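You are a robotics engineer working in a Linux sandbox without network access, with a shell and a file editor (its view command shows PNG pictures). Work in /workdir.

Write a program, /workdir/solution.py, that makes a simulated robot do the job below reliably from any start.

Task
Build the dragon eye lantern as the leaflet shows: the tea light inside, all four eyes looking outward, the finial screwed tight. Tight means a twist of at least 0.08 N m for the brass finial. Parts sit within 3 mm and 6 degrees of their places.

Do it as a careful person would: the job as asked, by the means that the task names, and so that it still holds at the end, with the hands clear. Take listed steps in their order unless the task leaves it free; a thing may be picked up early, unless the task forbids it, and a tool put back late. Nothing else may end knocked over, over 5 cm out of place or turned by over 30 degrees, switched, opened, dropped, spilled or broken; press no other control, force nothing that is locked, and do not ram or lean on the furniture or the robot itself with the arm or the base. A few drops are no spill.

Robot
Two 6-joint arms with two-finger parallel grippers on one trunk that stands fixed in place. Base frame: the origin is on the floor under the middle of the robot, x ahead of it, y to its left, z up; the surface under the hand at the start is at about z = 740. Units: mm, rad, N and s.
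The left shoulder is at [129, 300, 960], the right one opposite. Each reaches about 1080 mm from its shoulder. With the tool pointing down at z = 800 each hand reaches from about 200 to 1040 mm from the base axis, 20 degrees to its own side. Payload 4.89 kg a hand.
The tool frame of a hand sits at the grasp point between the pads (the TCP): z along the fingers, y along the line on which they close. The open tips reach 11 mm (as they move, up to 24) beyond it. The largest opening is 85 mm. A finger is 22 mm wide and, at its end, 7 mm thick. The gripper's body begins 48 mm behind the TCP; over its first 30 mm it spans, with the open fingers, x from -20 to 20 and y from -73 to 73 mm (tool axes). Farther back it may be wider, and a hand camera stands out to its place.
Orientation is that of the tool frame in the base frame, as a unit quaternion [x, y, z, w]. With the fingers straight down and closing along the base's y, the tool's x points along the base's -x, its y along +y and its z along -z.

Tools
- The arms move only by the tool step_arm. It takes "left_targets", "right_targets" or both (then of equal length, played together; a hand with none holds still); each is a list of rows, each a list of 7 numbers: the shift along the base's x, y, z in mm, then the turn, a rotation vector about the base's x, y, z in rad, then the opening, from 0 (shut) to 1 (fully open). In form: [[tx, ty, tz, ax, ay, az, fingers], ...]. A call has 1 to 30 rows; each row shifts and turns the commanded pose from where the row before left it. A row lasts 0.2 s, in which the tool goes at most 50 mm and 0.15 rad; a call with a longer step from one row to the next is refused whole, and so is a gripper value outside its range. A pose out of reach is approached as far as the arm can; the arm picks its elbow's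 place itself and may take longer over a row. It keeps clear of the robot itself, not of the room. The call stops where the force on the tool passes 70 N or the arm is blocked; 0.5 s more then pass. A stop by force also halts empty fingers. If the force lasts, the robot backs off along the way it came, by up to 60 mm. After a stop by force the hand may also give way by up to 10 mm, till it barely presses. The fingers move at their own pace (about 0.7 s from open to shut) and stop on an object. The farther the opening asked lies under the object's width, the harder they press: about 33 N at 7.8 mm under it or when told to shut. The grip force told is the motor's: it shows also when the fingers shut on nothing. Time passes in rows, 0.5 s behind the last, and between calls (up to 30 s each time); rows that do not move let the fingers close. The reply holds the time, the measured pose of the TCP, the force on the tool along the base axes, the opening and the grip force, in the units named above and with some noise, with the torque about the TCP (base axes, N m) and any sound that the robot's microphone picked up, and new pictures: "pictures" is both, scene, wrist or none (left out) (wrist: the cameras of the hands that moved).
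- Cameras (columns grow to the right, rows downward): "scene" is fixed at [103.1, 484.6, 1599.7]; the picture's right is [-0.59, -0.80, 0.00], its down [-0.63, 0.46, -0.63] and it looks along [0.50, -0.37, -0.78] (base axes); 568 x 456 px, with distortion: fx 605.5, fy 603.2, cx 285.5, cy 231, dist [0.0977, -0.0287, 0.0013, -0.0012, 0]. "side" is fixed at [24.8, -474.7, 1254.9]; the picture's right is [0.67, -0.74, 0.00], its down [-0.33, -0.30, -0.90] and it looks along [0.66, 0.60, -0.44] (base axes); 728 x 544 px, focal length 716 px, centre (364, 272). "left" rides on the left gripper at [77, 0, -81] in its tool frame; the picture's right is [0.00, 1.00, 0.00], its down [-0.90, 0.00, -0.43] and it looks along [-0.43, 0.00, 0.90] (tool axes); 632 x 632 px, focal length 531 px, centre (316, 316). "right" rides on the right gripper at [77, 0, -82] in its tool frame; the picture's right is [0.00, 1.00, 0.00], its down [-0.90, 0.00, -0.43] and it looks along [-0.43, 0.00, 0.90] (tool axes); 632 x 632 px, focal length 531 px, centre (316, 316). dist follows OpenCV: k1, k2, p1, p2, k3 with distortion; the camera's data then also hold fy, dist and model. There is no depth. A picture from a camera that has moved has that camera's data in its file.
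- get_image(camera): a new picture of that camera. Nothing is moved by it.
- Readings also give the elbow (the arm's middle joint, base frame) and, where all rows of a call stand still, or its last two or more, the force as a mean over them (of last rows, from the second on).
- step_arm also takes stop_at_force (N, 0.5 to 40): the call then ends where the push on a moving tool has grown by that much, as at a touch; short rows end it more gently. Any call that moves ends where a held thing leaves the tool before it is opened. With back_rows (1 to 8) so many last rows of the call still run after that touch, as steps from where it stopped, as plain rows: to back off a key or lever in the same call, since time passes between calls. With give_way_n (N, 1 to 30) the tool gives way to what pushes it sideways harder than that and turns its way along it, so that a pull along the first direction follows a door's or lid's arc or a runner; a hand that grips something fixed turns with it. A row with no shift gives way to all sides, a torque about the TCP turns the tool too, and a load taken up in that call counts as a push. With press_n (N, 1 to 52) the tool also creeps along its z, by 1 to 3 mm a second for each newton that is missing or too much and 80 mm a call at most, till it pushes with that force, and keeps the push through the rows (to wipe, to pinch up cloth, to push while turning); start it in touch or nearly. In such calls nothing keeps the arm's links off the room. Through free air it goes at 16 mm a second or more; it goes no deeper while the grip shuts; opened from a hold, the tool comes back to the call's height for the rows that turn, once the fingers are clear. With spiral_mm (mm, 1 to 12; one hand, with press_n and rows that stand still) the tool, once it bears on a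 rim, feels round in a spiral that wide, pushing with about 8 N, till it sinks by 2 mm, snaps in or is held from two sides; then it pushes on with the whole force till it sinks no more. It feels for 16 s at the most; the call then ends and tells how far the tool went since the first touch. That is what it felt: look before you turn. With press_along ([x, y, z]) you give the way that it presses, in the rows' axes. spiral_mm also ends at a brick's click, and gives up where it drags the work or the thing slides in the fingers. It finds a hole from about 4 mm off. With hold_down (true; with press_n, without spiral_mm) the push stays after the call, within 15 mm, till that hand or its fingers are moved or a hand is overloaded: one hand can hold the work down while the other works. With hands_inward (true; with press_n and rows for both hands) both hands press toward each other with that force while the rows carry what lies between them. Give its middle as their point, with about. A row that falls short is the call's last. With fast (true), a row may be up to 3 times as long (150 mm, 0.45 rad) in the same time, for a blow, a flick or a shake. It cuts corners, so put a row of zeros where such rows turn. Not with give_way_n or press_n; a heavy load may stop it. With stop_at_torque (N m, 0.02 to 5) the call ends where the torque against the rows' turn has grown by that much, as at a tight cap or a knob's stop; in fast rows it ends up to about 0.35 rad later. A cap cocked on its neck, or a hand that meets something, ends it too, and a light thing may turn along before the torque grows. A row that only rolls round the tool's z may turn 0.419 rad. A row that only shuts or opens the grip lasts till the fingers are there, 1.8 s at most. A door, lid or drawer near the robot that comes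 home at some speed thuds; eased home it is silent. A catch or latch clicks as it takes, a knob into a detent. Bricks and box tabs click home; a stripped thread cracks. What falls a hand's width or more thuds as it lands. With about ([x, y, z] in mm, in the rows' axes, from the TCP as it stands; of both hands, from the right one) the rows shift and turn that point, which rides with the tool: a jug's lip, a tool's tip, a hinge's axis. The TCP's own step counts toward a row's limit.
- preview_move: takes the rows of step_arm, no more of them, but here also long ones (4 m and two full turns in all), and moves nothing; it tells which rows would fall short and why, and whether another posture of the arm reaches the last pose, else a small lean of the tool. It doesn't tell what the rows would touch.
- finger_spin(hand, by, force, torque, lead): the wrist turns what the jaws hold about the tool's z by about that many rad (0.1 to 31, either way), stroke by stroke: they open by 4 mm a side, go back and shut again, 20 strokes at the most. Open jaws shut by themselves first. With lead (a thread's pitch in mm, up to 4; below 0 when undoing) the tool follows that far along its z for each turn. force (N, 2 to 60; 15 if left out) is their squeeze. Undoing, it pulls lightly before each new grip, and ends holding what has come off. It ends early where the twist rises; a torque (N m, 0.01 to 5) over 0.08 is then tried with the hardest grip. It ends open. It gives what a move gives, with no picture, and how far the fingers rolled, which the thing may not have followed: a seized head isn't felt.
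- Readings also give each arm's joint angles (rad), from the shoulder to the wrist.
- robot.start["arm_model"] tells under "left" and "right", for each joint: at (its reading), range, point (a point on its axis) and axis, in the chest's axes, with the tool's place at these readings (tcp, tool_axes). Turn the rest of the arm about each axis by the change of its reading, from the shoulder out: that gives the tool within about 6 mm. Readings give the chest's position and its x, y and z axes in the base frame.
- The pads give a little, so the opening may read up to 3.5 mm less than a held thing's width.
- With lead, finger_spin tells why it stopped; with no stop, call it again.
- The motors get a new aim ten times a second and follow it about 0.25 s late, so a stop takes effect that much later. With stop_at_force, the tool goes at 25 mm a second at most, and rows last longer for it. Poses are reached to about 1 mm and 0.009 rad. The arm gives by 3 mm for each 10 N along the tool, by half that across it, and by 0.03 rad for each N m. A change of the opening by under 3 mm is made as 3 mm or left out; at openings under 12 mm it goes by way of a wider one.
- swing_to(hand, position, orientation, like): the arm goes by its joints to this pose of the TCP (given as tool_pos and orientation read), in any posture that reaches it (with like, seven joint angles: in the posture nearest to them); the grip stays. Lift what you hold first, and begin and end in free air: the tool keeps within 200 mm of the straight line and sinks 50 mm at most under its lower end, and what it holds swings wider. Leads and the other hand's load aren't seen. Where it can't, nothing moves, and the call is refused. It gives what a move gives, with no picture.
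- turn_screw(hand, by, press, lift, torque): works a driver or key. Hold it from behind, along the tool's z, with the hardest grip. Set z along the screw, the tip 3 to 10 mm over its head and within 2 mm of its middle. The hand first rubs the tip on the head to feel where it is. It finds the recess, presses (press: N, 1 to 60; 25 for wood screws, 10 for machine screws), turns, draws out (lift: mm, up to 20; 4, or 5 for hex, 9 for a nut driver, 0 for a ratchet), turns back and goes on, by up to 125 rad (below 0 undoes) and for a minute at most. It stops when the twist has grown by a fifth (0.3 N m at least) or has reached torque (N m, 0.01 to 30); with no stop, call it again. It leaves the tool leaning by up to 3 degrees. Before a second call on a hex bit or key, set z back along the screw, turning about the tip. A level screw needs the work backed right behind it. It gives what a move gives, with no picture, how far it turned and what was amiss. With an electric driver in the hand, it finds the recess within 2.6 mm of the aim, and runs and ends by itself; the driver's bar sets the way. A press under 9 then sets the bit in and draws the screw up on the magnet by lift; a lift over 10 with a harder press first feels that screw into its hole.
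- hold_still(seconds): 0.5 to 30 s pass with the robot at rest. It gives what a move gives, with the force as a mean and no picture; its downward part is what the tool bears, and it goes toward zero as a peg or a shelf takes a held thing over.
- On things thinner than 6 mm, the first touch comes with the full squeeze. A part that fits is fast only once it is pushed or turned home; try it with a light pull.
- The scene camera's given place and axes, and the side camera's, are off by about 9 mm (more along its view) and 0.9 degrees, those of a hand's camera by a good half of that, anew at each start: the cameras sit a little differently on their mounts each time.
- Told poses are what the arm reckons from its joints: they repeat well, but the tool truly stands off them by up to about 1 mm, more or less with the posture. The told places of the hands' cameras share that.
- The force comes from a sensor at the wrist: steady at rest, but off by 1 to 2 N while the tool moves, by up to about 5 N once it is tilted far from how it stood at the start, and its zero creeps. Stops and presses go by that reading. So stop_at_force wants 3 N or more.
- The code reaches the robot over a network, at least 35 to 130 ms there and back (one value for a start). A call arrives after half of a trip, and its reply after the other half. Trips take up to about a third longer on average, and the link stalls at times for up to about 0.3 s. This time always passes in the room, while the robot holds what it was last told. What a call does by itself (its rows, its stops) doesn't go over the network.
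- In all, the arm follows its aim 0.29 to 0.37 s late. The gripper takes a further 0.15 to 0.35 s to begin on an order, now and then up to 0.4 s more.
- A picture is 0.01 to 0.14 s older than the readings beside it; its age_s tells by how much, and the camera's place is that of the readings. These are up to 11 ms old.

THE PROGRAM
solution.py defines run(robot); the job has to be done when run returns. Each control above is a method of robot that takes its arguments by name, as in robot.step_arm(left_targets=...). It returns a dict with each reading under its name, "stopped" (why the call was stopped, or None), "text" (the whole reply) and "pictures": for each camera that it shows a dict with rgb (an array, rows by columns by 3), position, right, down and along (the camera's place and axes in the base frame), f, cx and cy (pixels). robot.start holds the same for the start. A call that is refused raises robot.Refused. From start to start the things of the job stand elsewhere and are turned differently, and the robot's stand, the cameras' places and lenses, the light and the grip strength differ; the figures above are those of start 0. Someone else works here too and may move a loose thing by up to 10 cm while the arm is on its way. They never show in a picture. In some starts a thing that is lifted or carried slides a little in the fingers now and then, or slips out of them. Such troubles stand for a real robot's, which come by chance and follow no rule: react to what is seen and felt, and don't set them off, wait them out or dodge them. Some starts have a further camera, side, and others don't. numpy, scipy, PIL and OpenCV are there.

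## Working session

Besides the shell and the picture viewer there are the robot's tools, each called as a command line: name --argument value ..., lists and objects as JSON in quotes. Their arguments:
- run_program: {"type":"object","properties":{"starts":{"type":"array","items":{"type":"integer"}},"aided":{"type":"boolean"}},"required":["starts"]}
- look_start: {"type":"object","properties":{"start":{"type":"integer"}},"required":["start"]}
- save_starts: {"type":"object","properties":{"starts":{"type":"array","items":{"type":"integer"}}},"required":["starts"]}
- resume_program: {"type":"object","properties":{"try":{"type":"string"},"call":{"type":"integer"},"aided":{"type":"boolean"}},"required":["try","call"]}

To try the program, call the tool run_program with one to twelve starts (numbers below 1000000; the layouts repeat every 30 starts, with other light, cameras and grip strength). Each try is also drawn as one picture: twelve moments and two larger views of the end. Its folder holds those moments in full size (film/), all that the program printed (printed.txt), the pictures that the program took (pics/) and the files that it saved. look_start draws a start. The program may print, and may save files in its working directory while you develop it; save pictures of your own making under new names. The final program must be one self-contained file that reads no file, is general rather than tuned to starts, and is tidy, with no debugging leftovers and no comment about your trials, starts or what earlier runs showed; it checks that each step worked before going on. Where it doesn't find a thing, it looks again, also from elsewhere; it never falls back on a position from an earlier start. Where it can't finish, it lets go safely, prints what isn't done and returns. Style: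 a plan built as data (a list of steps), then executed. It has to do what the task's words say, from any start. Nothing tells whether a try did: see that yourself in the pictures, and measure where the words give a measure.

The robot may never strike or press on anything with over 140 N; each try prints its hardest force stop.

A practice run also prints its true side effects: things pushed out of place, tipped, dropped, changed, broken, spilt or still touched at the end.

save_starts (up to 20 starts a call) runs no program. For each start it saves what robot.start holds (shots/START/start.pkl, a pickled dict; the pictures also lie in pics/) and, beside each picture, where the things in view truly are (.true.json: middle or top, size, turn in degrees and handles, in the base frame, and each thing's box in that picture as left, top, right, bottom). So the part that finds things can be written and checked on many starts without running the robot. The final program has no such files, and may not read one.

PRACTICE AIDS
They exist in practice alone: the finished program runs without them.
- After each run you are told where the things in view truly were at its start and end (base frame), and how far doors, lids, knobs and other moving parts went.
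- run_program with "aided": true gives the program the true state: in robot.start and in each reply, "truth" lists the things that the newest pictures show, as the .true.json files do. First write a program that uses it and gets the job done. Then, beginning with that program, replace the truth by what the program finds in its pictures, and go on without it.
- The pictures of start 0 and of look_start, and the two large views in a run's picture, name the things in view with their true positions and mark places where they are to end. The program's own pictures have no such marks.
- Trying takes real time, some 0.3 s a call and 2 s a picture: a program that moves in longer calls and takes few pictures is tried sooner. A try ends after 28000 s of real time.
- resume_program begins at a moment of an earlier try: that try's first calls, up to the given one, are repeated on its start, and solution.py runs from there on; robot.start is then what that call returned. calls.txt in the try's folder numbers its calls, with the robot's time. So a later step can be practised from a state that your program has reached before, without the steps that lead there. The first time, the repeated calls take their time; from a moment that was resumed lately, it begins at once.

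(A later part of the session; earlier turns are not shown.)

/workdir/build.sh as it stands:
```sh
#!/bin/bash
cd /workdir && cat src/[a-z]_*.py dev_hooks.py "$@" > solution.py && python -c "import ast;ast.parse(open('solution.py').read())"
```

```bash
cd /workdir && ./build.sh && wc -l src/*.py && cat src/a_geometry.py src/b_parts.py
```

```text
  216 src/a_geometry.py
  183 src/b_parts.py
  265 src/c_vision.py
  137 src/d_hand.py
  128 src/e_bench.py
  470 src/f_job.py
 1399 total
import contextlib
import functools
import itertools
from dataclasses import dataclass

import cv2
import numpy as np
from numpy.linalg import inv as inverse
from scipy.spatial import ConvexHull, KDTree
from scipy.spatial.transform import Rotation

# ---------------------------------------------------------------- frames

X, Y, Z = np.eye(3)
QUARTER = np.pi / 2
DOWN = np.diag([-1.0, 1.0, -1.0, 1.0])


def frame(position=(0, 0, 0), turn=(0, 0, 0)):
    """A 4x4 pose from a position and a rotation vector."""
    pose = np.eye(4)
    pose[:3, :3] = cv2.Rodrigues(np.array(turn, float))[0]
    pose[:3, 3] = position
    return pose


def shift(x=0.0, y=0.0, z=0.0):
    return frame((x, y, z))


def spin(angle):
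    return frame(turn=(0, 0, angle))


def tilt(angle):
    return frame(turn=(angle, 0, 0))


def pitch(angle):
    return frame(turn=(0, angle, 0))


def apply(pose, points):
    return np.asarray(points, float) @ pose[:3, :3].T + pose[:3, 3]


def turn_of(pose):
    return Rotation.from_matrix(pose[:3, :3]).as_rotvec()


def yaw_of(pose):
    return np.arctan2(pose[1, 0], pose[0, 0])


def lean_of(pose):
    return np.arccos(np.clip(pose[2, 2], -1, 1))


def wrap(angle, period=2 * np.pi):
    return (angle + period / 2) % period - period / 2


def at_height(pose, z):
    return shift(z=z - pose[2, 3]) @ pose


def step_between(start, end):
    """The shift and the turn, in the base's axes, that lead from one pose to another."""
    return np.r_[end[:3, 3] - start[:3, 3], turn_of(end @ inverse(start))]


def nudged(pose, step):
    return frame(pose[:3, 3] + step[:3], turn_of(frame(turn=step[3:]) @ pose))


def turned_at(pose, point, turn):
    """The pose turned, in the base's axes, about one of its own points."""
    centre = apply(pose, point)
    return shift(*centre) @ turn @ shift(*-centre) @ pose


def unit(vectors):
    return vectors / np.maximum(np.linalg.norm(vectors, axis=-1, keepdims=True), 1e-9)


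# ---------------------------------------------------------------- shapes

BARE, DARK, BROWN, WOOD, GREEN, GOLD, WHITE = range(7)


def grid(x, y, z):
    """All points with these coordinates; of three ranges, the corners of a box."""
    return np.array(list(itertools.product(x, y, z)), float)


def square(half, z, half_y=None):
    half_y = half if half_y is None else half_y
    return np.array([[half, half_y, z], [-half, half_y, z], [-half, -half_y, z], [half, -half_y, z]], float)


def circle(radius, z, count=24):
    a = np.arange(count) * 2 * np.pi / count
    return np.stack([radius * np.cos(a), radius * np.sin(a), np.full(count, float(z))], 1)


def loop(points):
    """The edges round a polygon."""
    return np.stack([points, np.roll(points, -1, 0)], 1)


def rim(radius, z, count=24):
    """The edges of a polygon whose sides stray evenly from a circle."""
    return loop(circle(radius * (1 + (np.pi / count) ** 2 / 3), z, count))


def painted(colour, *solids):
    return [(colour, np.asarray(points, float)) for points in solids]


def four_ways(points):
    return [apply(spin(k * QUARTER), points) for k in range(4)]


def bounding_planes(points):
    """The planes of a convex body and of the box round it, each as an outward normal and an offset."""
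    box = np.c_[np.r_[np.eye(3), -np.eye(3)], np.r_[-points.max(0), points.min(0)]]
    return np.unique(np.r_[ConvexHull(points).equations, box].round(4), axis=0)


class Shape:
    """What a thing fills and looks like: convex solids, each with its colour, edges, and cones that show an outline."""

    def __init__(self, solids, edges=(), cones=()):
        self.solids, self.cones = solids, cones
        self.edges = np.concatenate([np.zeros((0, 2, 3))] + [np.reshape(e, (-1, 2, 3)) for e in edges])
        self.colours = np.array([colour for colour, _ in solids])
        planes = [bounding_planes(points) for _, points in solids]
        self.planes, self.firsts = np.concatenate(planes), np.cumsum([0] + [len(p) for p in planes[:-1]])
        self.points = np.concatenate([points for _, points in solids])
        self.low, self.high = self.points.min(0), self.points.max(0)
        self.middle = (self.low + self.high) / 2
        self.radius = np.linalg.norm(self.points - self.middle, axis=1).max()

    def cloud(self):
        """Points scattered evenly through a box a little larger than the coloured solids."""
        points = np.concatenate([points for colour, points in self.solids if colour != BARE])
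        scatter = (np.arange(240)[:, None] * [0.819173, 0.671044, 0.549700] + 0.5) % 1 - 0.5
        return (points.min(0) + points.max(0)) / 2 + scatter * (np.ptp(points, axis=0) + 8 + self.radius / 4)

    def wire(self):
        """Points a few millimetres apart along the edges of the solids."""
        ends = np.concatenate([loop(points[face]) for _, points in self.solids for face in ConvexHull(points).simplices])
        wire = np.concatenate([np.linspace(a, b, int(np.linalg.norm(b - a) / 5) + 2) for a, b in ends])
        return wire[np.unique((wire / 2).round(), axis=0, return_index=True)[1]]

    def heights(self, points):
        return points @ self.planes[:, :3].T + self.planes[:, 3]

    def distance(self, points, most):
        """A lower bound of the points' least distance from the solids, told up to most."""
        near = points[((points > self.low - most) & (points < self.high + most)).all(1)]
        return np.maximum.reduceat(self.heights(near), self.firsts, axis=1).min(initial=most)

    def cast(self, eye, points, margin=0.0):
        """For the lines from the eye to the points, at which share of its length each one enters each solid."""
        rate = (points - eye) @ self.planes[:, :3].T
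        rate[np.abs(rate) < 1e-9] = 1e-9
        crossing = (margin - self.heights(eye)) / rate
        enter = np.maximum.reduceat(np.where(rate < 0, crossing, 0), self.firsts, axis=1).clip(0)
        leave = np.minimum.reduceat(np.where(rate > 0, crossing, 1), self.firsts, axis=1).clip(None, 1)
        return np.where(enter < leave, enter, np.inf)

    def hides(self, points, eye, margin):
        """Which points are hidden from the eye by the solids, grown by margin."""
        rays = eye - points
        along = np.clip(((self.middle - points) * rays).sum(1) / (rays ** 2).sum(1), 0, 1)
        hidden = np.linalg.norm(points + along[:, None] * rays - self.middle, axis=1) < self.radius + 3
        hidden[hidden] = self.cast(eye, points[hidden], margin).min(1) < 1
        return hidden

    def swatches(self, eye, count):
        """Points on the shape and beside it, the colours that an eye sees there, and their weights."""
        points = self.cloud[:count]
        shares = self.cast(eye, 2 * points - eye)
        colours = np.where(shares.min(1) < 1, self.colours[shares.argmin(1)], BARE)
        on = colours != BARE
        points = eye + (points - eye) * np.where(on, 2 * shares.min(1), 1)[:, None]
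        return points, colours, 1 / np.where(on, on.sum(), count - on.sum())

    def edges_from(self, eye):
        """The edges and the outlines of the cones, as seen from a point in the shape's frame."""
        found = [self.edges]
        for r0, z0, r1, z1 in self.cones:
            cosine = (r0 + (r1 - r0) * (eye[2] - z0) / (z1 - z0)) / max(np.hypot(*eye[:2]), 1e-6)
            if abs(cosine) < 1:
                for a in np.arctan2(eye[1], eye[0]) + np.arccos(cosine) * np.array([1, -1]):
                    c, s = np.cos(a), np.sin(a)
                    found.append([[[r0 * c, r0 * s, z0], [r1 * c, r1 * s, z1]]])
        return np.concatenate(found)


def joined(placed):
    """One shape made of several, each with its pose; only cones that stand on the z axis keep their outline."""
    return Shape([(colour, apply(pose, points)) for shape, pose in placed for colour, points in shape.solids],
                 [apply(pose, shape.edges) for shape, pose in placed],
                 [(r0, z0 + pose[2, 3], r1, z1 + pose[2, 3]) for shape, pose in placed for r0, z0, r1, z1 in shape.cones])


def gap(shape, pose, other, other_pose, most):
    """The room between two shapes, told up to most; below zero where they overlap."""
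    between = inverse(other_pose) @ pose
    if np.linalg.norm(apply(between, shape.middle) - other.middle) > shape.radius + other.radius + most:
        return most
    return min(other.distance(apply(between, shape.wire), most), shape.distance(apply(inverse(between), other.wire), most))


# ---------------------------------------------------------------- the kit (mm; z = 0 is a part's foot)

TABLE = 740.0
FULL_OPENING = 85.0
PITCH = 42.0
FLOOR = 12.0
SILL = 28.0
BOARD = 12.0
SLOT_DEPTH = 14.0
POST_LENGTH = 100.0
PANE_HEIGHT = 82.8
SKIRT = 8.0
NECK = 53.6
STUD = 65.0
THREAD = 1.0

ROUND = [spin(k * np.pi / 12) for k in range(24)]
SQUARE = ROUND[::6]
POST_SLOTS = [shift(y=48 * (k - 1.5), z=BOARD) for k in range(4)]
PANE_LEAN = 0.052
PANE_SLOTS = [shift(y=50 * (k - 1.5), z=BOARD) @ tilt(PANE_LEAN) for k in range(4)]


def base_shape():
    corner = np.array([PITCH, PITCH, 0])
    edges = four_ways(loop(square(11.85, SILL) + corner)) + four_ways(loop(square(9.45, SILL) + corner))
    for y in (PITCH - 7.9, PITCH + 7.9):
        edges += four_ways([[-29, y, SILL - 0.3], [29, y, SILL - 0.3]])
    edges += [rim(23.1, 16)] + four_ways([[-58, 60.8, 9], [58, 60.8, 9]])
    plate = grid((-60.8, 60.8), (-60.8, 60.8), (0, 9))
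    sockets = four_ways(grid((-11.85, 11.85), (-11.85, 11.85), (0, SILL)) + corner)
    sills = four_ways(grid((-PITCH, PITCH), (PITCH - 7.9, PITCH + 7.9), (0, SILL - 0.3)))
    return Shape(painted(DARK, plate, *sockets) + painted(BROWN, *sills), edges)


def light_shape():
    body, flame = np.r_[circle(19, 0), circle(19, 22)], np.r_[circle(3, 22, 8), circle(4.4, 31, 8), [[0, 0, 43]]]
    return Shape(painted(WHITE, body) + painted(GOLD, flame), [rim(19, 22), rim(19, 0)], [(19, 0, 19, 22)])


def post_shape():
    """A square core with a bar at each corner, chamfered at both ends."""
    bar = [square(half, z) + [5.12, 5.12, 0] for half, z in ((2, 0), (2.85, 1.7), (2.85, 98.3), (2, POST_LENGTH))]
    edges = [[[x, y, 1.7], [x, y, 98.3]] for x, y in ((7.97, 7.97), (7.97, 2.27), (2.27, 7.97))]
    edges += [[level[0], level[k]] for level in bar for k in (1, 3)]
    edges += [[[4, -2.2, z], [4, 2.2, z]] for z in (0, POST_LENGTH)]
    return Shape(painted(BROWN, *four_ways(np.concatenate(bar)), grid((-4, 4), (-4, 4), (0, POST_LENGTH))), four_ways(edges))


def eye_ring(half_width, half_height, depth):
    return circle(1, 0, 16)[:, [0, 2, 1]] * [half_width, 0, half_height] + [0, -depth, PANE_HEIGHT / 2]


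def pane_shape():
    """A plate with tapered ends; its eye looks along -y."""
    levels = [square(35.85, 0, 1.0), square(37.3, 3, 1.96), square(37.3, PANE_HEIGHT - 3, 1.96), square(35.85, PANE_HEIGHT, 1.0)]
    edges = [np.stack(pair, 1) for pair in zip(levels, levels[1:])]
    edges += [loop(levels[0]), loop(levels[1])[1::2], loop(levels[2])[1::2], loop(levels[3])]
    return Shape(painted(GREEN, np.concatenate(levels)) + painted(GOLD, np.r_[eye_ring(28, 17.5, 2), eye_ring(26, 15, 6.5)]), edges)


def roof_shape():
    eave, crown = square(57.1, 10.8), square(12.3, 35.5)
    solids = (painted(DARK, np.r_[square(56, 0), square(57.1, SKIRT), eave, crown])
              + painted(BROWN, np.r_[circle(11.9, 35), circle(11.9, NECK)])
              + painted(GOLD, np.r_[circle(3, NECK, 8), circle(3, STUD, 8)]))
    return Shape(solids, [loop(eave), np.stack([eave, crown], 1), rim(11.9, NECK)], [(11.9, 35.5, 11.9, NECK), (3, 54, 3, 64)])


def finial_shape():
    solids = painted(GOLD, np.r_[circle(13.4, 4.8), circle(13.4, 12.5), circle(2.85, 24)], np.r_[circle(8.7, 0), circle(8.7, 4.8)],
                     np.r_[circle(2.85, 24, 8), circle(0.9, 30.8, 8)])
    cones = [(8.7, 0, 8.7, 4.8), (13.5, 4.8, 13.5, 13), (13.1, 13, 2.85, 24), (2.85, 24, 0.9, 30.8)]
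    return Shape(solids, [rim(3.2, 0, 12), rim(8.7, 0), rim(13.5, 4.8), rim(13.4, 13)], cones)


def holder_shape(half_width, half_length, blocks):
    """A board with blocks on it, each given by its middle and its half sides."""
    tops = [square(a, BOARD + SLOT_DEPTH, b) + [x, y, 0] for x, y, a, b in blocks] + [square(half_width, 10.5, half_length)]
    return Shape(painted(WOOD, *(np.r_[top, top * [1, 1, 0]] for top in tops)), [loop(top) for top in tops])


def leaflet_shape():
    """A sheet on a stand, known by its lowest drawings; it faces -y and its lower edge is the x axis."""
    slope = tilt(1.05)
    sheet = apply(slope, grid((-212, 212), (0, 297), (0,)))
    drawings = [(DARK, (107, 199), (17, 109)), (DARK, (18, 84), (76, 98)), (GREEN, (22, 80), (45, 72)), (BROWN, (20, 84), (26, 42)),
                (DARK, (-172, -130), (72, 92)), (GREEN, (-175, -130), (35, 64))]
    lines = [[[x, 7, 0], [x, 272, 0]] for x in (-202, -101, 0, 102)] + [[[-212, y, 0], [212, y, 0]] for y in (-2, 139)]
    lines = np.r_[lines, loop(square(46, 0) + [153, 63, 0])] + [0, 0, 0.5]
    return Shape([(colour, apply(slope, grid(x, y, (0, 0.5)))) for colour, x, y in drawings]
                 + painted(BARE, np.r_[sheet, sheet * [1, 1, 0]]), [apply(slope, lines)])


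def tip_reach(opening):
    """How far the finger tips stand beyond the TCP."""
    return 24.5 - 13.5 * (opening / FULL_OPENING) ** 3


@functools.lru_cache(None)
def hand_shape(opening, fingers_only=False):
    tip, inner = tip_reach(opening), opening / 2
    finger = [grid((-11, 11), (inner, inner + 7), (tip - 38, tip)),
              grid((-7.5, 7.5), (inner + 6, inner + 13.5), (tip - 38, tip - 4.5)),
              np.r_[grid((-20, 20), (inner + 1, inner + 34), (tip - 41,)), grid((-20, 20), (10, 65 + opening / 7.5), (-68, -95))]]
    fingers = finger + [solid * [1, -1, 1] for solid in finger]
    body = [grid((-20, 20), (-25, 25), (-48, -80)), np.r_[circle(41, -76, 12), circle(41, -230, 12)],
            grid((-56, 100), (-17, 17), (-120, -80))]
    return Shape(painted(DARK, *(fingers if fingers_only else fingers + body)))


@dataclass
class Grip:
    """The tool's pose in a part's frame, and whether the part can be fitted when held so."""
    tool: np.ndarray
    width: float
    cost: float
    fits: bool


def grips(height, depth, width, leans, yaws=(0,), cost=0.0, fits=True):
    """Grips round a point on a part's axis, with the tips up to depth beyond it."""
    return [Grip(shift(z=height) @ spin(yaw) @ DOWN @ pitch(lean) @ shift(z=depth * (1 - 0.6 * abs(np.sin(lean))) - tip_reach(width)),
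                 width, cost + 8 * abs(lean), fits)
            for lean in sorted({sign * lean for lean in leans for sign in (1, -1)}) for yaw in yaws]


@dataclass(eq=False)
class Kind:
    """likes: the turns that leave it looking the same; tilts: the ways it can lie; slots: where it carries parts."""
    name: str
    shape: Shape
    likes: list
    grips: list = ()
    tilts: tuple = (0.0,)
    squeeze: float = 9.0
    carries: "Kind" = None
    slots: list = ()

    def rests(self, tilts):
        """The distinct poses in which it lies on the table with these tilts, with its middle over the origin."""
        poses = []
        for angle, turn in itertools.product(tilts, ROUND):
            pose = turn @ tilt(angle)
            pose = shift(*-apply(pose, self.shape.middle)[:2], TABLE - apply(pose, self.shape.points)[:, 2].min()) @ pose
            if not any(np.allclose((pose @ like)[:3, :3], known[:3, :3], atol=1e-3) for like in self.likes for known in poses):
                poses.append(pose)
        return poses


LEANS = (0.3, 0.55, 0.78, 0.96)
ANY_LEAN = (*LEANS, 1.25, QUARTER, 1.9)
BASE = Kind("base", base_shape(), SQUARE)
LIGHT = Kind("tea light", light_shape(), ROUND, grips(11, 5, 38, (0,)) + grips(16, 4, 38, (0,), cost=3)
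             + grips(11, 9, 38, ANY_LEAN, fits=False), (0, QUARTER, 2.3), squeeze=4.5)
POST = Kind("post", post_shape(), SQUARE + [shift(z=POST_LENGTH) @ DOWN @ like for like in SQUARE],
            grips(78, 14, 16, (0, *LEANS)) + grips(50, 14, 16, (QUARTER,), fits=False), (0, QUARTER))
PANE = Kind("pane", pane_shape(), [np.eye(4), shift(z=PANE_HEIGHT) @ DOWN],
            grips(72, 8, 4, (0, 0.3), (0, np.pi)) + grips(66, 14, 74.6, LEANS[1:], (QUARTER, -QUARTER), cost=4)
            + grips(PANE_HEIGHT / 2, 14, 74.6, (QUARTER,), (QUARTER, -QUARTER), fits=False), (QUARTER, -QUARTER))
ROOF = Kind("roof", roof_shape(), SQUARE, grips(44.5, 7.5, 24, (0,)) + grips(44.5, 7.5, 24, (0,), (0.52, 1.05), cost=2)
            + grips(45, 7.5, 24, LEANS[:2], (0, 0.52, 1.05), fits=False))
FINIAL = Kind("finial", finial_shape(), ROUND, grips(9, 7, 27, (0,)) + grips(9, 7, 27, ANY_LEAN, fits=False), (0, 0.79, QUARTER, 2.2))
POST_HOLDER = Kind("post holder", holder_shape(23, 95, [(0, slot[1, 3], 12.05, 12.05) for slot in POST_SLOTS]),
                   SQUARE[::2], carries=POST, slots=POST_SLOTS)
PANE_HOLDER = Kind("pane holder", holder_shape(46.1, 100, [(x, slot[1, 3] + y, 7.7, 2.15) for slot in PANE_SLOTS
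                                                           for x in (-28.1, 28.1) for y in (-5.25, 5.25)]),
                   SQUARE[:1], carries=PANE, slots=PANE_SLOTS)
LEAFLET = Kind("leaflet", leaflet_shape(), SQUARE[:1])


class Thing:
    """One thing on the table; a part in a holder or in the base has that as its host, and a seat in the host's frame."""

    def __init__(self, kind, pose, host=None, seat=None):
        self.kind, self.shape, self.pose, self.host, self.seat = kind, kind.shape, pose, host, seat
        self.lost = False

    @property
    def middle(self):
        return apply(self.pose, self.shape.middle)
```

```bash
cd /workdir && cat src/c_vision.py
```

```text
# ---------------------------------------------------------------- pictures

# Each colour is one or more boxes of brightness (log), saturation and hue, with the table top taken for mid grey.
COLOURS = [
    (BARE, (-0.5, 0.45), (0, 0.06), (-4, 4)),
    (BARE, (-0.8, -0.1), (0, 0.17), (-4, 4)),
    (DARK, (-9, -0.55), (0, 0.6), (-4, 4)),
    (DARK, (-9, -1.2), (0, 0.9), (0.3, 1.6)),
    (BROWN, (-9, -0.3), (0.25, 1.0), (0.52, 1.4)),
    (BROWN, (-9, -0.2), (0.12, 0.3), (0.85, 1.5)),
    (BROWN, (-9, -1.4), (0, 0.7), (-4, 4)),
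    (WOOD, (-1.1, 0.4), (0.24, 0.9), (0.3, 0.9)),
    (GREEN, (-9, 0.1), (0.25, 9), (-1.6, 0.12)),
    (GOLD, (-1.7, 0.5), (0.6, 1.3), (0.12, 0.5)),
    (WHITE, (0.2, 9), (0.025, 0.25), (0, 2)),
    (WHITE, (-0.55, 0.2), (0.05, 0.28), (0.2, 1.2)),
]


def camera_pose(picture):
    pose = np.eye(4)
    pose[:3, :3] = Rotation.from_matrix(np.stack([picture[k] for k in ("right", "down", "along")], 1)).as_matrix()
    pose[:3, 3] = picture["position"]
    return pose


class View:
    """A picture of a hand's camera, with the place it was taken from."""

    def __init__(self, hand, picture):
        self.hand = hand
        self.image = np.asarray(picture["rgb"], np.float32)
        self.size = np.array(self.image.shape[1::-1])
        self.focal = picture["f"]
        self.centre = np.array([picture["cx"], picture["cy"]]) - 0.5
        self.told = camera_pose(picture)
        self.tool = self.told @ inverse(hand.mount)
        self.fingers = hand_shape(round(hand.opening), fingers_only=True)

    @property
    def pose(self):
        return self.told @ self.hand.mount_error

    def project(self, points, pose=None):
        local = apply(inverse(self.pose if pose is None else pose), points)
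        return local[..., :2] / np.maximum(local[..., 2:], 1.0) * self.focal + self.centre

    def shows(self, points, things):
        """Which points lie in the picture, hidden neither by the fingers nor by the things."""
        pixels, eye = self.project(points), self.pose[:3, 3]
        seen = ((pixels > 4) & (pixels < self.size - 5)).all(1)
        for shape, pose, margin in [(self.fingers, self.tool, 1.0)] + things:
            local = inverse(pose)
            seen[seen] = ~shape.hides(apply(local, points[seen]), apply(local, eye), margin)
        return seen

    def table_grey(self):
        """The commonest tint where the table top should be."""
        points = grid(range(360, 800, 8), range(-600, 620, 8), (TABLE,))
        pixels = self.project(points[self.shows(points, [])]).astype(int)
        rgb = cv2.blur(self.image, (3, 3))[pixels[:, 1], pixels[:, 0]]
        rgb = rgb[(np.ptp(rgb, axis=1) < 0.3 * rgb.mean(1)) & (rgb.mean(1) > 50)]
        for _ in range(3):
            miss = np.linalg.norm(unit(rgb) - np.median(unit(rgb), 0), axis=1)
            rgb = rgb[miss <= np.percentile(miss, 70)]
        return rgb.mean(0)

    def colours(self):
        """For each colour, the pixels that have it."""
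        rgb = cv2.GaussianBlur(self.image, (0, 0), 0.8) / self.hand.grey
        level = rgb.mean(2) + 0.08
        red, yellow = (rgb[..., 0] - rgb[..., 1]) / level, (rgb[..., 1] - rgb[..., 2]) / level
        traits = np.dstack([np.log(level), np.hypot(red, yellow), np.arctan2(red, yellow)]).astype(np.float32)
        maps = np.zeros((WHITE + 1, *level.shape), bool)
        for colour, *box in COLOURS:
            maps[colour] |= cv2.inRange(traits, *np.transpose(box)) > 0
        return maps

    def open_pixels(self, things):
        """The pixels that show neither the fingers nor one of the things."""
        mask = np.zeros(self.image.shape[:2], np.uint8)
        for shape, pose in [(self.fingers, self.tool)] + [(t.shape, t.pose) for t in things]:
            for _, points in shape.solids:
                pixels = self.project(apply(pose, points)).clip(-3e4, 3e4).round().astype(np.int32)
                cv2.fillConvexPoly(mask, cv2.convexHull(pixels), 1)
        return cv2.dilate(mask, np.ones((7, 7), np.uint8)) == 0

    def votes(self, shape, others):
        """How each pixel speaks for (1) or against (-1) a swatch of each colour; the shape's colours must end where it ends."""
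        votes = 2 * self.colours.astype(np.int8) - 1
        votes[BARE] = np.where(self.colours[np.setdiff1d(shape.colours, [BARE])].any(0), -1, 0)
        return np.pad(votes * self.open_pixels(others), ((0, 0), (1, 1), (1, 1)))

    def poll(self, votes, shape, pose, offsets, count=240):
        """How well the colours fit the shape at each offset from a pose: 1 at best, 0 where it is out of sight."""
        points, colours, weights = shape.swatches(apply(inverse(pose), self.pose[:3, 3]), count)
        pixels = np.clip(self.project(apply(pose, points) + offsets[:, None]) + 1.5, 0, self.size + 1).astype(int)
        return votes[colours, pixels[..., 1], pixels[..., 0]] @ weights

    def colour_matches(self, shape, pose, others):
        """For each visible swatch on the shape, whether the picture has its colour."""
        points, colours, _ = shape.swatches(apply(inverse(pose), self.pose[:3, 3]), 240)
        points = apply(pose, points)
        seen = (colours != BARE) & self.shows(points, [(t.shape, t.pose, 0.4) for t in others])
        x, y = self.project(points[seen]).round().astype(int).T
        return self.colours[colours[seen], y, x]

    def eye_votes(self, pose):
        """By how many its golden points outnumber the others, of the ring round the eye of a pane at this pose."""
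        points = apply(pose, np.r_[eye_ring(26, 15, 4.5), eye_ring(26, 15, 5.5)])
        x, y = self.project(points[self.shows(points, [(Shape(PANE.shape.solids[:1]), pose, 0.3)])]).round().astype(int).T
        return 2 * self.colours[GOLD, y, x].sum() - len(x)

    def edge_samples(self, shape, pose, others):
        """Points along the visible edges (in the shape's frame), their pixels and the edges' normals there."""
        edges = shape.edges_from(apply(inverse(pose), self.pose[:3, 3]))
        ends = self.project(apply(pose, edges))
        counts = np.minimum(np.linalg.norm(ends[:, 1] - ends[:, 0], axis=1) / 4 + 0.6, 120).astype(int)
        which = np.repeat(np.arange(len(edges)), counts)
        share = (np.arange(len(which)) - np.repeat(np.cumsum(counts) - counts, counts) + 0.5) / counts[which]
        points = edges[which, 0] + share[:, None] * (edges[which, 1] - edges[which, 0])
        seen = self.shows(apply(pose, points), [(shape, pose, -0.12)] + [(t.shape, t.pose, 0.4) for t in others])
        along = unit(ends[which, 1] - ends[which, 0])[seen]
        return points[seen], self.project(apply(pose, points[seen])), along @ [[0, 1], [-1, 0]]

    def find_edges(self, pixels, normals, reach):
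        """The offset of the likeliest edge along each normal, and its contrast."""
        across = np.arange(-reach - 1.5, reach + 1.6, 0.5)
        along = np.linspace(-2.4, 2.4, 5)[:, None] * (normals @ [[0, 1], [-1, 0]])[:, None, None]
        grid = (pixels[:, None] + across[:, None] * normals[:, None])[:, :, None] + along
        grid = grid.reshape(len(pixels), -1, 2).astype(np.float32)
        profile = cv2.remap(self.image, grid, None, cv2.INTER_LINEAR, borderMode=cv2.BORDER_REPLICATE)
        profile = profile.reshape(len(pixels), len(across), 5, 3).mean(2)
        step = np.linalg.norm(profile[:, 3:] - profile[:, :-3], axis=2)
        at = ((across[3:] + across[:-3]) / 2)[1:-1]
        before, middle, after = step[:, :-2], step[:, 1:-1], step[:, 2:]
        merit = np.where((middle >= before) & (middle > after), np.sqrt(middle) * np.exp(-(at / reach) ** 2), 0)
        best = np.arange(len(pixels)), merit.argmax(1)
        bend = np.minimum(before[best] - 2 * middle[best] + after[best], -1e-6)
        offset = at[best[1]] + 0.5 * np.clip(0.5 * (before[best] - after[best]) / bend, -0.5, 0.5)
        return offset, np.where(merit[best] > 0, middle[best], 0)


def search(views, shape, rests, places, others, tumbled=False):
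    """Scores and poses, best first, at which the views' colours suit a shape that rests in one of these ways near a place.

    A tumbled thing may also lean or lie on something.
    """
    votes = [view.votes(shape, others) for view in views]

    def settle(pose, offsets, count):
        score = np.zeros(len(offsets))
        for view, vote in zip(views, votes):
            local = apply(inverse(view.pose), apply(pose, shape.middle))
            if np.abs(local[:2]).max() < local[2] * view.size[0] / 2 / view.focal + shape.radius + offsets.max():
                score += view.poll(vote, shape, pose, offsets, count)
        return score.max(), shift(*offsets[score.argmax()]) @ pose

    def best(found, count):
        return sorted(found, key=lambda scored: -scored[0])[:count]

    steps, few = np.linspace(-46, 46, 15), (0, -1, 1, -2, 2)
    found = best([settle(shift(*place) @ rest, grid(steps, steps, (0,)), 80) for place in places for rest in rests], 10)
    near = grid(few, few, few if tumbled else (0,)) * (2 + shape.radius / 30)
    turns = np.array([0 * Z, Z, -Z] + [X, -X, Y, -Y] * tumbled) * 0.12
    for size in (1, 1, 0.5, 0.5, 0.25, 0.12):
        found = [best([settle(turned_at(pose, shape.middle, frame(turn=size * turn)), size * near, 240) for turn in turns], 1)[0]
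                 for _, pose in found]
    return best(found, 10)


@dataclass
class Fit:
    """A fitted pose, with the shares of its visible edges and colours that the pictures bear out.

    In telling, each bit of edge counts by how much it pins the pose down.
    """
    pose: np.ndarray
    samples: int = 0
    edges: float = 0.0
    telling: float = 0.0
    colours: float = 0.0

    @property
    def seen(self):
        return self.samples >= 25

    @property
    def good(self):
        return self.seen and self.edges > 0.42 and self.colours > (0.25 if self.edges > 0.7 else 0.5)

    @property
    def merit(self):
        return self.seen * (self.edges + self.telling + self.colours) / 2


NEAR, WIDE, FAR = (3, 2, 2, 1.5), (9, 6, 4, 3, 2, 1.5), (24, 20, 16, 12, 8, 6, 4, 3, 2, 1.5, 1.5)


def fit_edges(views, shape, pose, slack, others=(), reaches=WIDE, pivot=None, first=0.0, calibrate=False):
    """Moves a shape till its edges lie on those in the pictures, which are sought within a shrinking reach (pixels).

    slack holds how far it may be off (three shifts, three turns) in the axes of the pose pivot, and first is the
    first guess in units of it. With calibrate, the place of the camera on its hand is corrected as well.
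    """
    pivot = pose if pivot is None else pivot
    hand, start_error = views[0].hand, views[0].hand.mount_error
    slack = np.r_[slack, [4, 4, 8, 0.01, 0.01, 0.01] if calibrate else np.zeros(6)]
    free = np.flatnonzero(slack)
    within = inverse(pivot) @ pose

    def unpack(state):
        change = np.zeros(12)
        change[free] = state * slack[free]
        return pivot @ frame(change[:3], change[3:6]) @ within, start_error @ frame(change[6:9], change[9:])

    def misses(state, found):
        placed, error = unpack(state)
        return np.concatenate([
            (view.project(apply(placed, points), view.told @ error if calibrate else None) * normals).sum(1) - line
            for view, points, normals, line, _ in found])

    state = np.zeros(len(free)) + first
    for reach in reaches:
        found = []
        for view in views:
            points, pixels, normals = view.edge_samples(shape, unpack(state)[0], others)
            if len(points):
                offset, contrast = view.find_edges(pixels, normals, reach)
                found.append((view, points, normals, (pixels * normals).sum(1) + offset, contrast))
        if not found:
            hand.mount_error = start_error
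            return Fit(pose)
        contrast = np.concatenate([f[4] for f in found])
        miss = misses(state, found)
        slope = np.stack([(misses(state + 1e-3 * d, found) - miss) * 1e3 for d in np.eye(len(free))], 1)
        change = np.zeros(len(free))
        for _ in range(8):
            weight = np.minimum(contrast / 25, 1) / (1 + ((miss + slope @ change) / (0.3 * reach)) ** 2) ** 2 / 4
            change = -np.linalg.solve(slope.T @ (slope * weight[:, None]) + np.eye(len(free)),
                                      slope.T @ (weight * miss) + state)
        state = state + change
        hand.mount_error = unpack(state)[1]
    pose = unpack(state)[0]
    borne_out = (np.abs(misses(state, found)) < 0.8) * np.clip(contrast / 12, 0, 1)
    leverage = (slope @ inverse(slope.T @ slope + np.eye(len(free))) * slope).sum(1)
    colours = np.concatenate([view.colour_matches(shape, pose, others) for view in views])
    return Fit(pose, len(contrast), borne_out.mean(), np.average(borne_out, weights=leverage), colours.sum() / max(len(colours), 1))


def best_fit(views, shape, starts, slack, others, pivot=None, wide=WIDE, enough=0.75):
    """Fits from one guess after another till the pictures are borne out well; a later fit has to be clearly better."""
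    axes = np.eye(np.count_nonzero(slack))
    guesses = [(pose, reaches, 0.0) for pose in starts for reaches in (NEAR, wide)]
    guesses += [(starts[0], WIDE[2:], size * axis) for size in (0.7, -0.7, 1.5, -1.5) for axis in axes]
    best = Fit(starts[0])
    for pose, reaches, first in guesses:
        fit = fit_edges(views, shape, pose, slack, others, reaches, pivot, first)
        best = fit if fit.merit > best.merit + 0.04 else best
        if min(best.edges, best.telling) > enough or not best.seen:
            break
    return best
```

```bash
cd /workdir && cat src/d_hand.py src/e_bench.py
```

```text
# ---------------------------------------------------------------- hands

STILL = np.zeros(6)


def pointing_down(position, yaw, lean=0.0):
    """The tool's pose with its camera behind it, seen in the direction yaw."""
    return shift(*position) @ spin(yaw) @ DOWN @ pitch(lean)


class Trouble(Exception):
    """Something did not go as planned."""


class Hand:
    """One arm with its gripper and its camera."""

    WRIST_TO_TCP, WRIST_LINK, WRIST_OFFSET, FOREARM_OFFSET = 242.0, 100.0, 134.0, 127.0
    FOLD, SPAN, ROLL = 172.0, 805.0, 2.85

    def __init__(self, robot, side):
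        self.robot, self.side, self.sign = robot, side, 1 if side == "left" else -1
        self.read(robot.start)
        self.grip = FULL_OPENING
        self.aim, self.settled = self.pose.copy(), 1
        model, chest = robot.start["arm_model"][side], np.transpose(robot.start["chest axes"])
        self.shoulder = robot.start["chest position"] + chest @ model["point"][0]
        tool = frame(self.pose[:3, 3], Rotation.from_matrix(chest @ np.transpose(model["tool_axes"])).as_rotvec())
        self.mount = inverse(tool) @ camera_pose(robot.start["pictures"][side])
        self.mount_error = np.eye(4)
        self.grey = View(self, robot.start["pictures"][side]).table_grey()

    def call(self, control, **arguments):
        try:
            return getattr(self.robot, control)(**arguments)
        except self.robot.Refused as refusal:
            raise Trouble(f"{control} was refused: {refusal}") from refusal

    def read(self, reply):
        self.reply = reply
        self.pose = frame(reply[self.side + "_tool_pos"], Rotation.from_quat(reply[self.side + "_orientation"]).as_rotvec())
        self.force = np.array(reply[self.side + "_wrist_force"])
        self.moment = np.array(reply[self.side + "_moment"])
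        self.opening = reply[self.side + "_opening"]
        self.pinch = reply[self.side + "_gripper_force"]
        return reply

    def wrist(self, position, direction):
        """The tool's pose with the last joint at zero, the middles of the wrist's joints, and the arm plane's normal."""
        centre = position - self.WRIST_TO_TCP * direction
        x, y, _ = centre - self.shoulder
        heading = np.arctan2(y, x) + self.sign * np.arcsin(min(self.WRIST_OFFSET / np.hypot(x, y), 1))
        across = np.array([-np.sin(heading), np.cos(heading), 0])
        link = unit(np.cross(direction, across))
        knuckle = centre - self.WRIST_LINK * link
        pose = shift(*position)
        pose[:3, :3] = np.stack([-link, np.cross(link, direction), direction], 1)
        return pose, np.array([centre, knuckle, knuckle + self.sign * self.FOREARM_OFFSET * across]), across

    def roll(self, tool):
        return yaw_of(inverse(self.wrist(tool[:3, 3], tool[:3, 2])[0]) @ tool)

    def reaches(self, tool):
        _, joints, across = self.wrist(tool[:3, 3], tool[:3, 2])
        arm = joints[1] - self.shoulder + self.sign * self.WRIST_OFFSET * across
        return (self.FOLD < np.linalg.norm(arm) < self.SPAN and np.cross(arm, across)[2] > 120 and joints[:, 0].min() > 170
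                and abs(across @ tool[:3, 2]) < 0.9 and abs(self.roll(tool)) < self.ROLL)

    def path(self, start, end, pace):
        """Poses a row apart on a straight line, along which the last joint turns evenly and so stays in its range."""
        rolls = self.roll(start), self.roll(end)
        count = int(np.linalg.norm(end[:3, 3] - start[:3, 3]) / pace) + 1
        while True:
            poses = [self.wrist((1 - s) * start[:3, 3] + s * end[:3, 3], unit((1 - s) * start[:3, 2] + s * end[:3, 2]))[0]
                     @ spin((1 - s) * rolls[0] + s * rolls[1]) for s in np.linspace(0, 1, count + 1)]
            turn = max(np.linalg.norm(step_between(a, b)[3:]) for a, b in zip(poses, poses[1:]))
            if turn < 0.145:
                return poses
            count = int(count * turn / 0.14) + 1

    def play(self, steps, **options):
        """Plays rows of shifts and turns; tells why they were stopped, if so."""
        for first in range(0, len(steps), 30):
            rows = [[*map(float, step), self.grip / FULL_OPENING] for step in steps[first:first + 30]]
            reply = self.read(self.call("step_arm", **{self.side + "_targets": rows}, **options))
            stopped = "a pose is out of reach" if "out of reach" in reply["text"] else reply["stopped"]
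            if stopped:
                self.aim, self.settled = self.pose.copy(), 0
                return stopped
        self.aim = functools.reduce(nudged, steps, self.aim)
        return None

    def steps_through(self, legs):
        """The rows for a way given as poses, each with the pace at which to go there."""
        starts = [self.aim] + [end for end, _ in legs]
        paths = [self.path(start, end, pace) for start, (end, pace) in zip(starts, legs)]
        return [step_between(a, b) for poses in paths for a, b in zip(poses, poses[1:])]

    def move(self, *targets, pace=40.0):
        """Moves through free air. The commanded pose is not told, so it is averaged from where the tool settles."""
        stopped = self.play(self.steps_through([(target, pace) for target in targets]) + [STILL])
        if not stopped:
            self.settled += 1
            self.aim = nudged(self.aim, step_between(self.aim, self.pose) / min(self.settled, 5))
        return stopped

    def feel(self, legs, force):
        """Moves till the tool meets something."""
        return self.play(self.steps_through(legs), stop_at_force=force)

    def set_grip(self, width):
        self.grip = float(np.clip(width, 0, FULL_OPENING))
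        self.play([STILL, STILL])

    def twist(self, angle):
        """Turns clockwise about the vertical; tells the torque against that, as a mean of a few readings."""
        torques = []
        for step in np.r_[0, 0, 0, -angle * Z], STILL, STILL, STILL, STILL:
            self.play([step])
            torques.append(self.moment[2])
        return np.mean(torques[1:])

    def spin_on(self, angle, torque):
        """Turns a screw down, stroke by stroke; tells why that ended early, if so."""
        reply = self.read(self.call("finger_spin", hand=self.side, by=angle, force=15, torque=torque, lead=THREAD))
        self.aim, self.settled, self.grip = self.pose.copy(), 0, self.opening
        return reply["stopped"]

    def look(self):
        return View(self, self.call("get_image", camera=self.side)["pictures"][self.side])

    def aimed_at(self, point, yaw, distance, lean=0.0):
        """The tool's pose that puts a point in the middle of the picture."""
        pose = pointing_down((0, 0, 0), yaw, lean)
        return shift(*(point - apply(pose @ self.mount, (0, 0, distance)))) @ pose


# ---------------------------------------------------------------- what is known about the table

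CELLS = grid(range(350, 950, 10), range(-400, 640, 10), (TABLE,))
PLACES = grid(range(380, 1100, 98), range(-380, 640, 98), (0,))
WALL = 665.0
LEVEL = (3, 3, 0.4, 0, 0, 0.04)
SEATED = (1.2, 1.2, 0.8, 0.03, 0.03, 0.02)
LOOSE = (3, 3, 2, 0.05, 0.05, 0.05)


class Bench:
    """The things on the table, and which cells of its top were seen to be bare (-1) or under something unknown (1)."""

    def __init__(self):
        self.things = []
        self.clutter = np.zeros(len(CELLS), int)

    def add(self, kind):
        """A thing that is still to be found, with the parts that it carries."""
        thing = Thing(kind, shift(600, 150, TABLE))
        self.things += [thing] + [Thing(kind.carries, thing.pose @ slot, thing, slot) for slot in kind.slots]
        thing.lost = True
        return thing

    def riders(self, host):
        return [thing for thing in self.things if thing.host is host]

    def others(self, *apart):
        return [thing for thing in self.things if thing not in apart and not thing.lost and not (thing.host and thing.host.lost)]

    def whole(self, thing):
        """The shape of a thing together with what sits in it."""
        return joined([(t.shape, inverse(thing.pose) @ t.pose) for t in [thing] + self.riders(thing)])

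    def move(self, thing, pose):
        change = pose @ inverse(thing.pose)
        for moved in [thing] + self.riders(thing):
            moved.pose = change @ moved.pose

    def fit(self, thing, views):
        """Fits a thing to the views from where it is believed to be, and corrects that if it suits."""
        starts, slack = [thing.pose], LEVEL if lean_of(thing.pose) < 1e-3 else LOOSE
        if thing.host:
            leans = (0, -PANE_LEAN, -2 * PANE_LEAN) if thing.host.kind is PANE_HOLDER else (0,)
            starts, slack = [thing.host.pose @ thing.seat @ tilt(lean) for lean in leans], SEATED
        fit = best_fit(views, thing.shape, starts, slack, self.others(thing))
        if self.riders(thing) and not fit.good:
            fit = best_fit(views, self.whole(thing), starts, slack, self.others(thing, *self.riders(thing)))
        if fit.good:
            self.move(thing, fit.pose)
        return fit

    def candidates(self, thing, views, places, tumbled=False):
        """Scores and poses at which the thing may be, by its colours."""
        rests = thing.kind.rests(thing.kind.tilts if tumbled else (0,))
        return search(views, self.whole(thing), rests, places, self.others(thing), tumbled)

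    def vacant(self, host, seats):
        taken = [thing.seat for thing in self.riders(host)]
        return [seat for seat in seats if not any(seat is other for other in taken)]

    def spot_seated(self, part, views, berths):
        """Searches the views for a lost part in one of the berths, each a host and a seat."""
        fits = [(best_fit(views, part.shape, [host.pose @ seat], SEATED, self.others(part)), host, seat) for host, seat in berths]
        for fit, host, seat in sorted(fits, key=lambda found: -found[0].merit)[:1]:
            if fit.good and fit.edges > 0.6:
                part.pose, part.host, part.seat, part.lost = fit.pose, host, seat, False
        return not part.lost

    def spot(self, thing, views, places, tumbled=False):
        """Searches the views for a lost thing that stands on the table or, if it may have, has tumbled."""
        best = Fit(thing.pose)
        for loose, slack in [(False, LEVEL), (True, LOOSE)][:1 + tumbled]:
            starts = [pose for score, pose in self.candidates(thing, views, places, loose)[:4] if score > 0.3]
            if starts and best.edges < 0.8:
                fit = best_fit(views, self.whole(thing), starts, np.multiply(slack, 2), self.others(thing),
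                               wide=FAR[1:] if thing.kind is LEAFLET else WIDE)
                best = fit if fit.good and fit.merit > best.merit + 0.08 else best
        if best.good:
            self.move(thing, best.pose)
            thing.lost = False
            for each in [thing] + self.riders(thing):
                self.fit(each, views)
        return not thing.lost

    def note_clutter(self, views):
        for view in views:
            seen = np.flatnonzero(view.shows(CELLS, []))
            x, y = view.project(CELLS[seen]).astype(int).T
            bare = cv2.morphologyEx(view.colours[BARE].astype(np.uint8), cv2.MORPH_CLOSE, np.ones((9, 9), np.uint8))[y, x]
            self.clutter[seen] = np.where(view.open_pixels(self.others())[y, x], np.where(bare, -1, 1),
                                          np.minimum(self.clutter[seen], 0))

    def free_spots(self, part):
        """A few places on the bare table with the most room for a part, far from each other."""
        taken = np.concatenate([CELLS[self.clutter != -1]] + [apply(t.pose, t.shape.wire[::4]) for t in self.others(part)])
        cells = CELLS[(CELLS[:, 0] > 370 + part.shape.radius) & (CELLS[:, 0] < 800) & (np.abs(CELLS[:, 1] - 200) < 380)]
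        room = KDTree(taken[:, :2]).query(cells[:, :2])[0] - np.linalg.norm(part.shape.points[:, :2], axis=1).max()
        spots = []
        while len(spots) < 4 and room.max() > 10:
            spots.append(cells[np.argmax(np.minimum(room, 90) - np.linalg.norm(cells - (550, 250, TABLE), axis=1) / 20)] * (1, 1, 0))
            room[np.linalg.norm((cells - spots[-1])[:, :2], axis=1) < 90] = 0
        return spots

    def room(self, hand, tool, opening, part, held=None):
        """The least distance of the hand, its wrist and a part held in it from everything else."""
        joints, shape = hand.wrist(tool[:3, 3], tool[:3, 2])[1], hand_shape(round(opening))
        room = min(25, joints[:, 2].min() - TABLE - 65, WALL - joints[:, 1].max() - 65, WALL - apply(tool, shape.points)[:, 1].max())
        for thing in self.others(part):
            room = min(gap(shape, tool, thing.shape, thing.pose, room), thing.shape.distance(apply(inverse(thing.pose), joints), 90) - 65)
            if held is not None:
                room = gap(part.shape, tool @ held, thing.shape, thing.pose, room)
            if room < 0:
                break
        return room

    def strain(self, hand, tool, opening, part):
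        """How awkward a pose of the hand is; infinite where it is out of reach or too tight."""
        if tool[2, 2] > -0.5 or abs(tool[2, 1]) > 0.75 or not (hand.reaches(tool) and hand.reaches(shift(z=130) @ tool)):
            return np.inf
        room = self.room(hand, tool, opening, part)
        if room < 1:
            return np.inf
        unknown = np.concatenate([CELLS[self.clutter == 1] + height * Z for height in (8, 30, 55)])
        unknown = max(hand_shape(round(opening)).distance(apply(inverse(tool), unknown), 25), 0)
        return 12 / (room + 1) + 6 / (unknown + 1) + 0.3 * abs(hand.roll(tool)) + 5 * abs(tool[2, 1])
```

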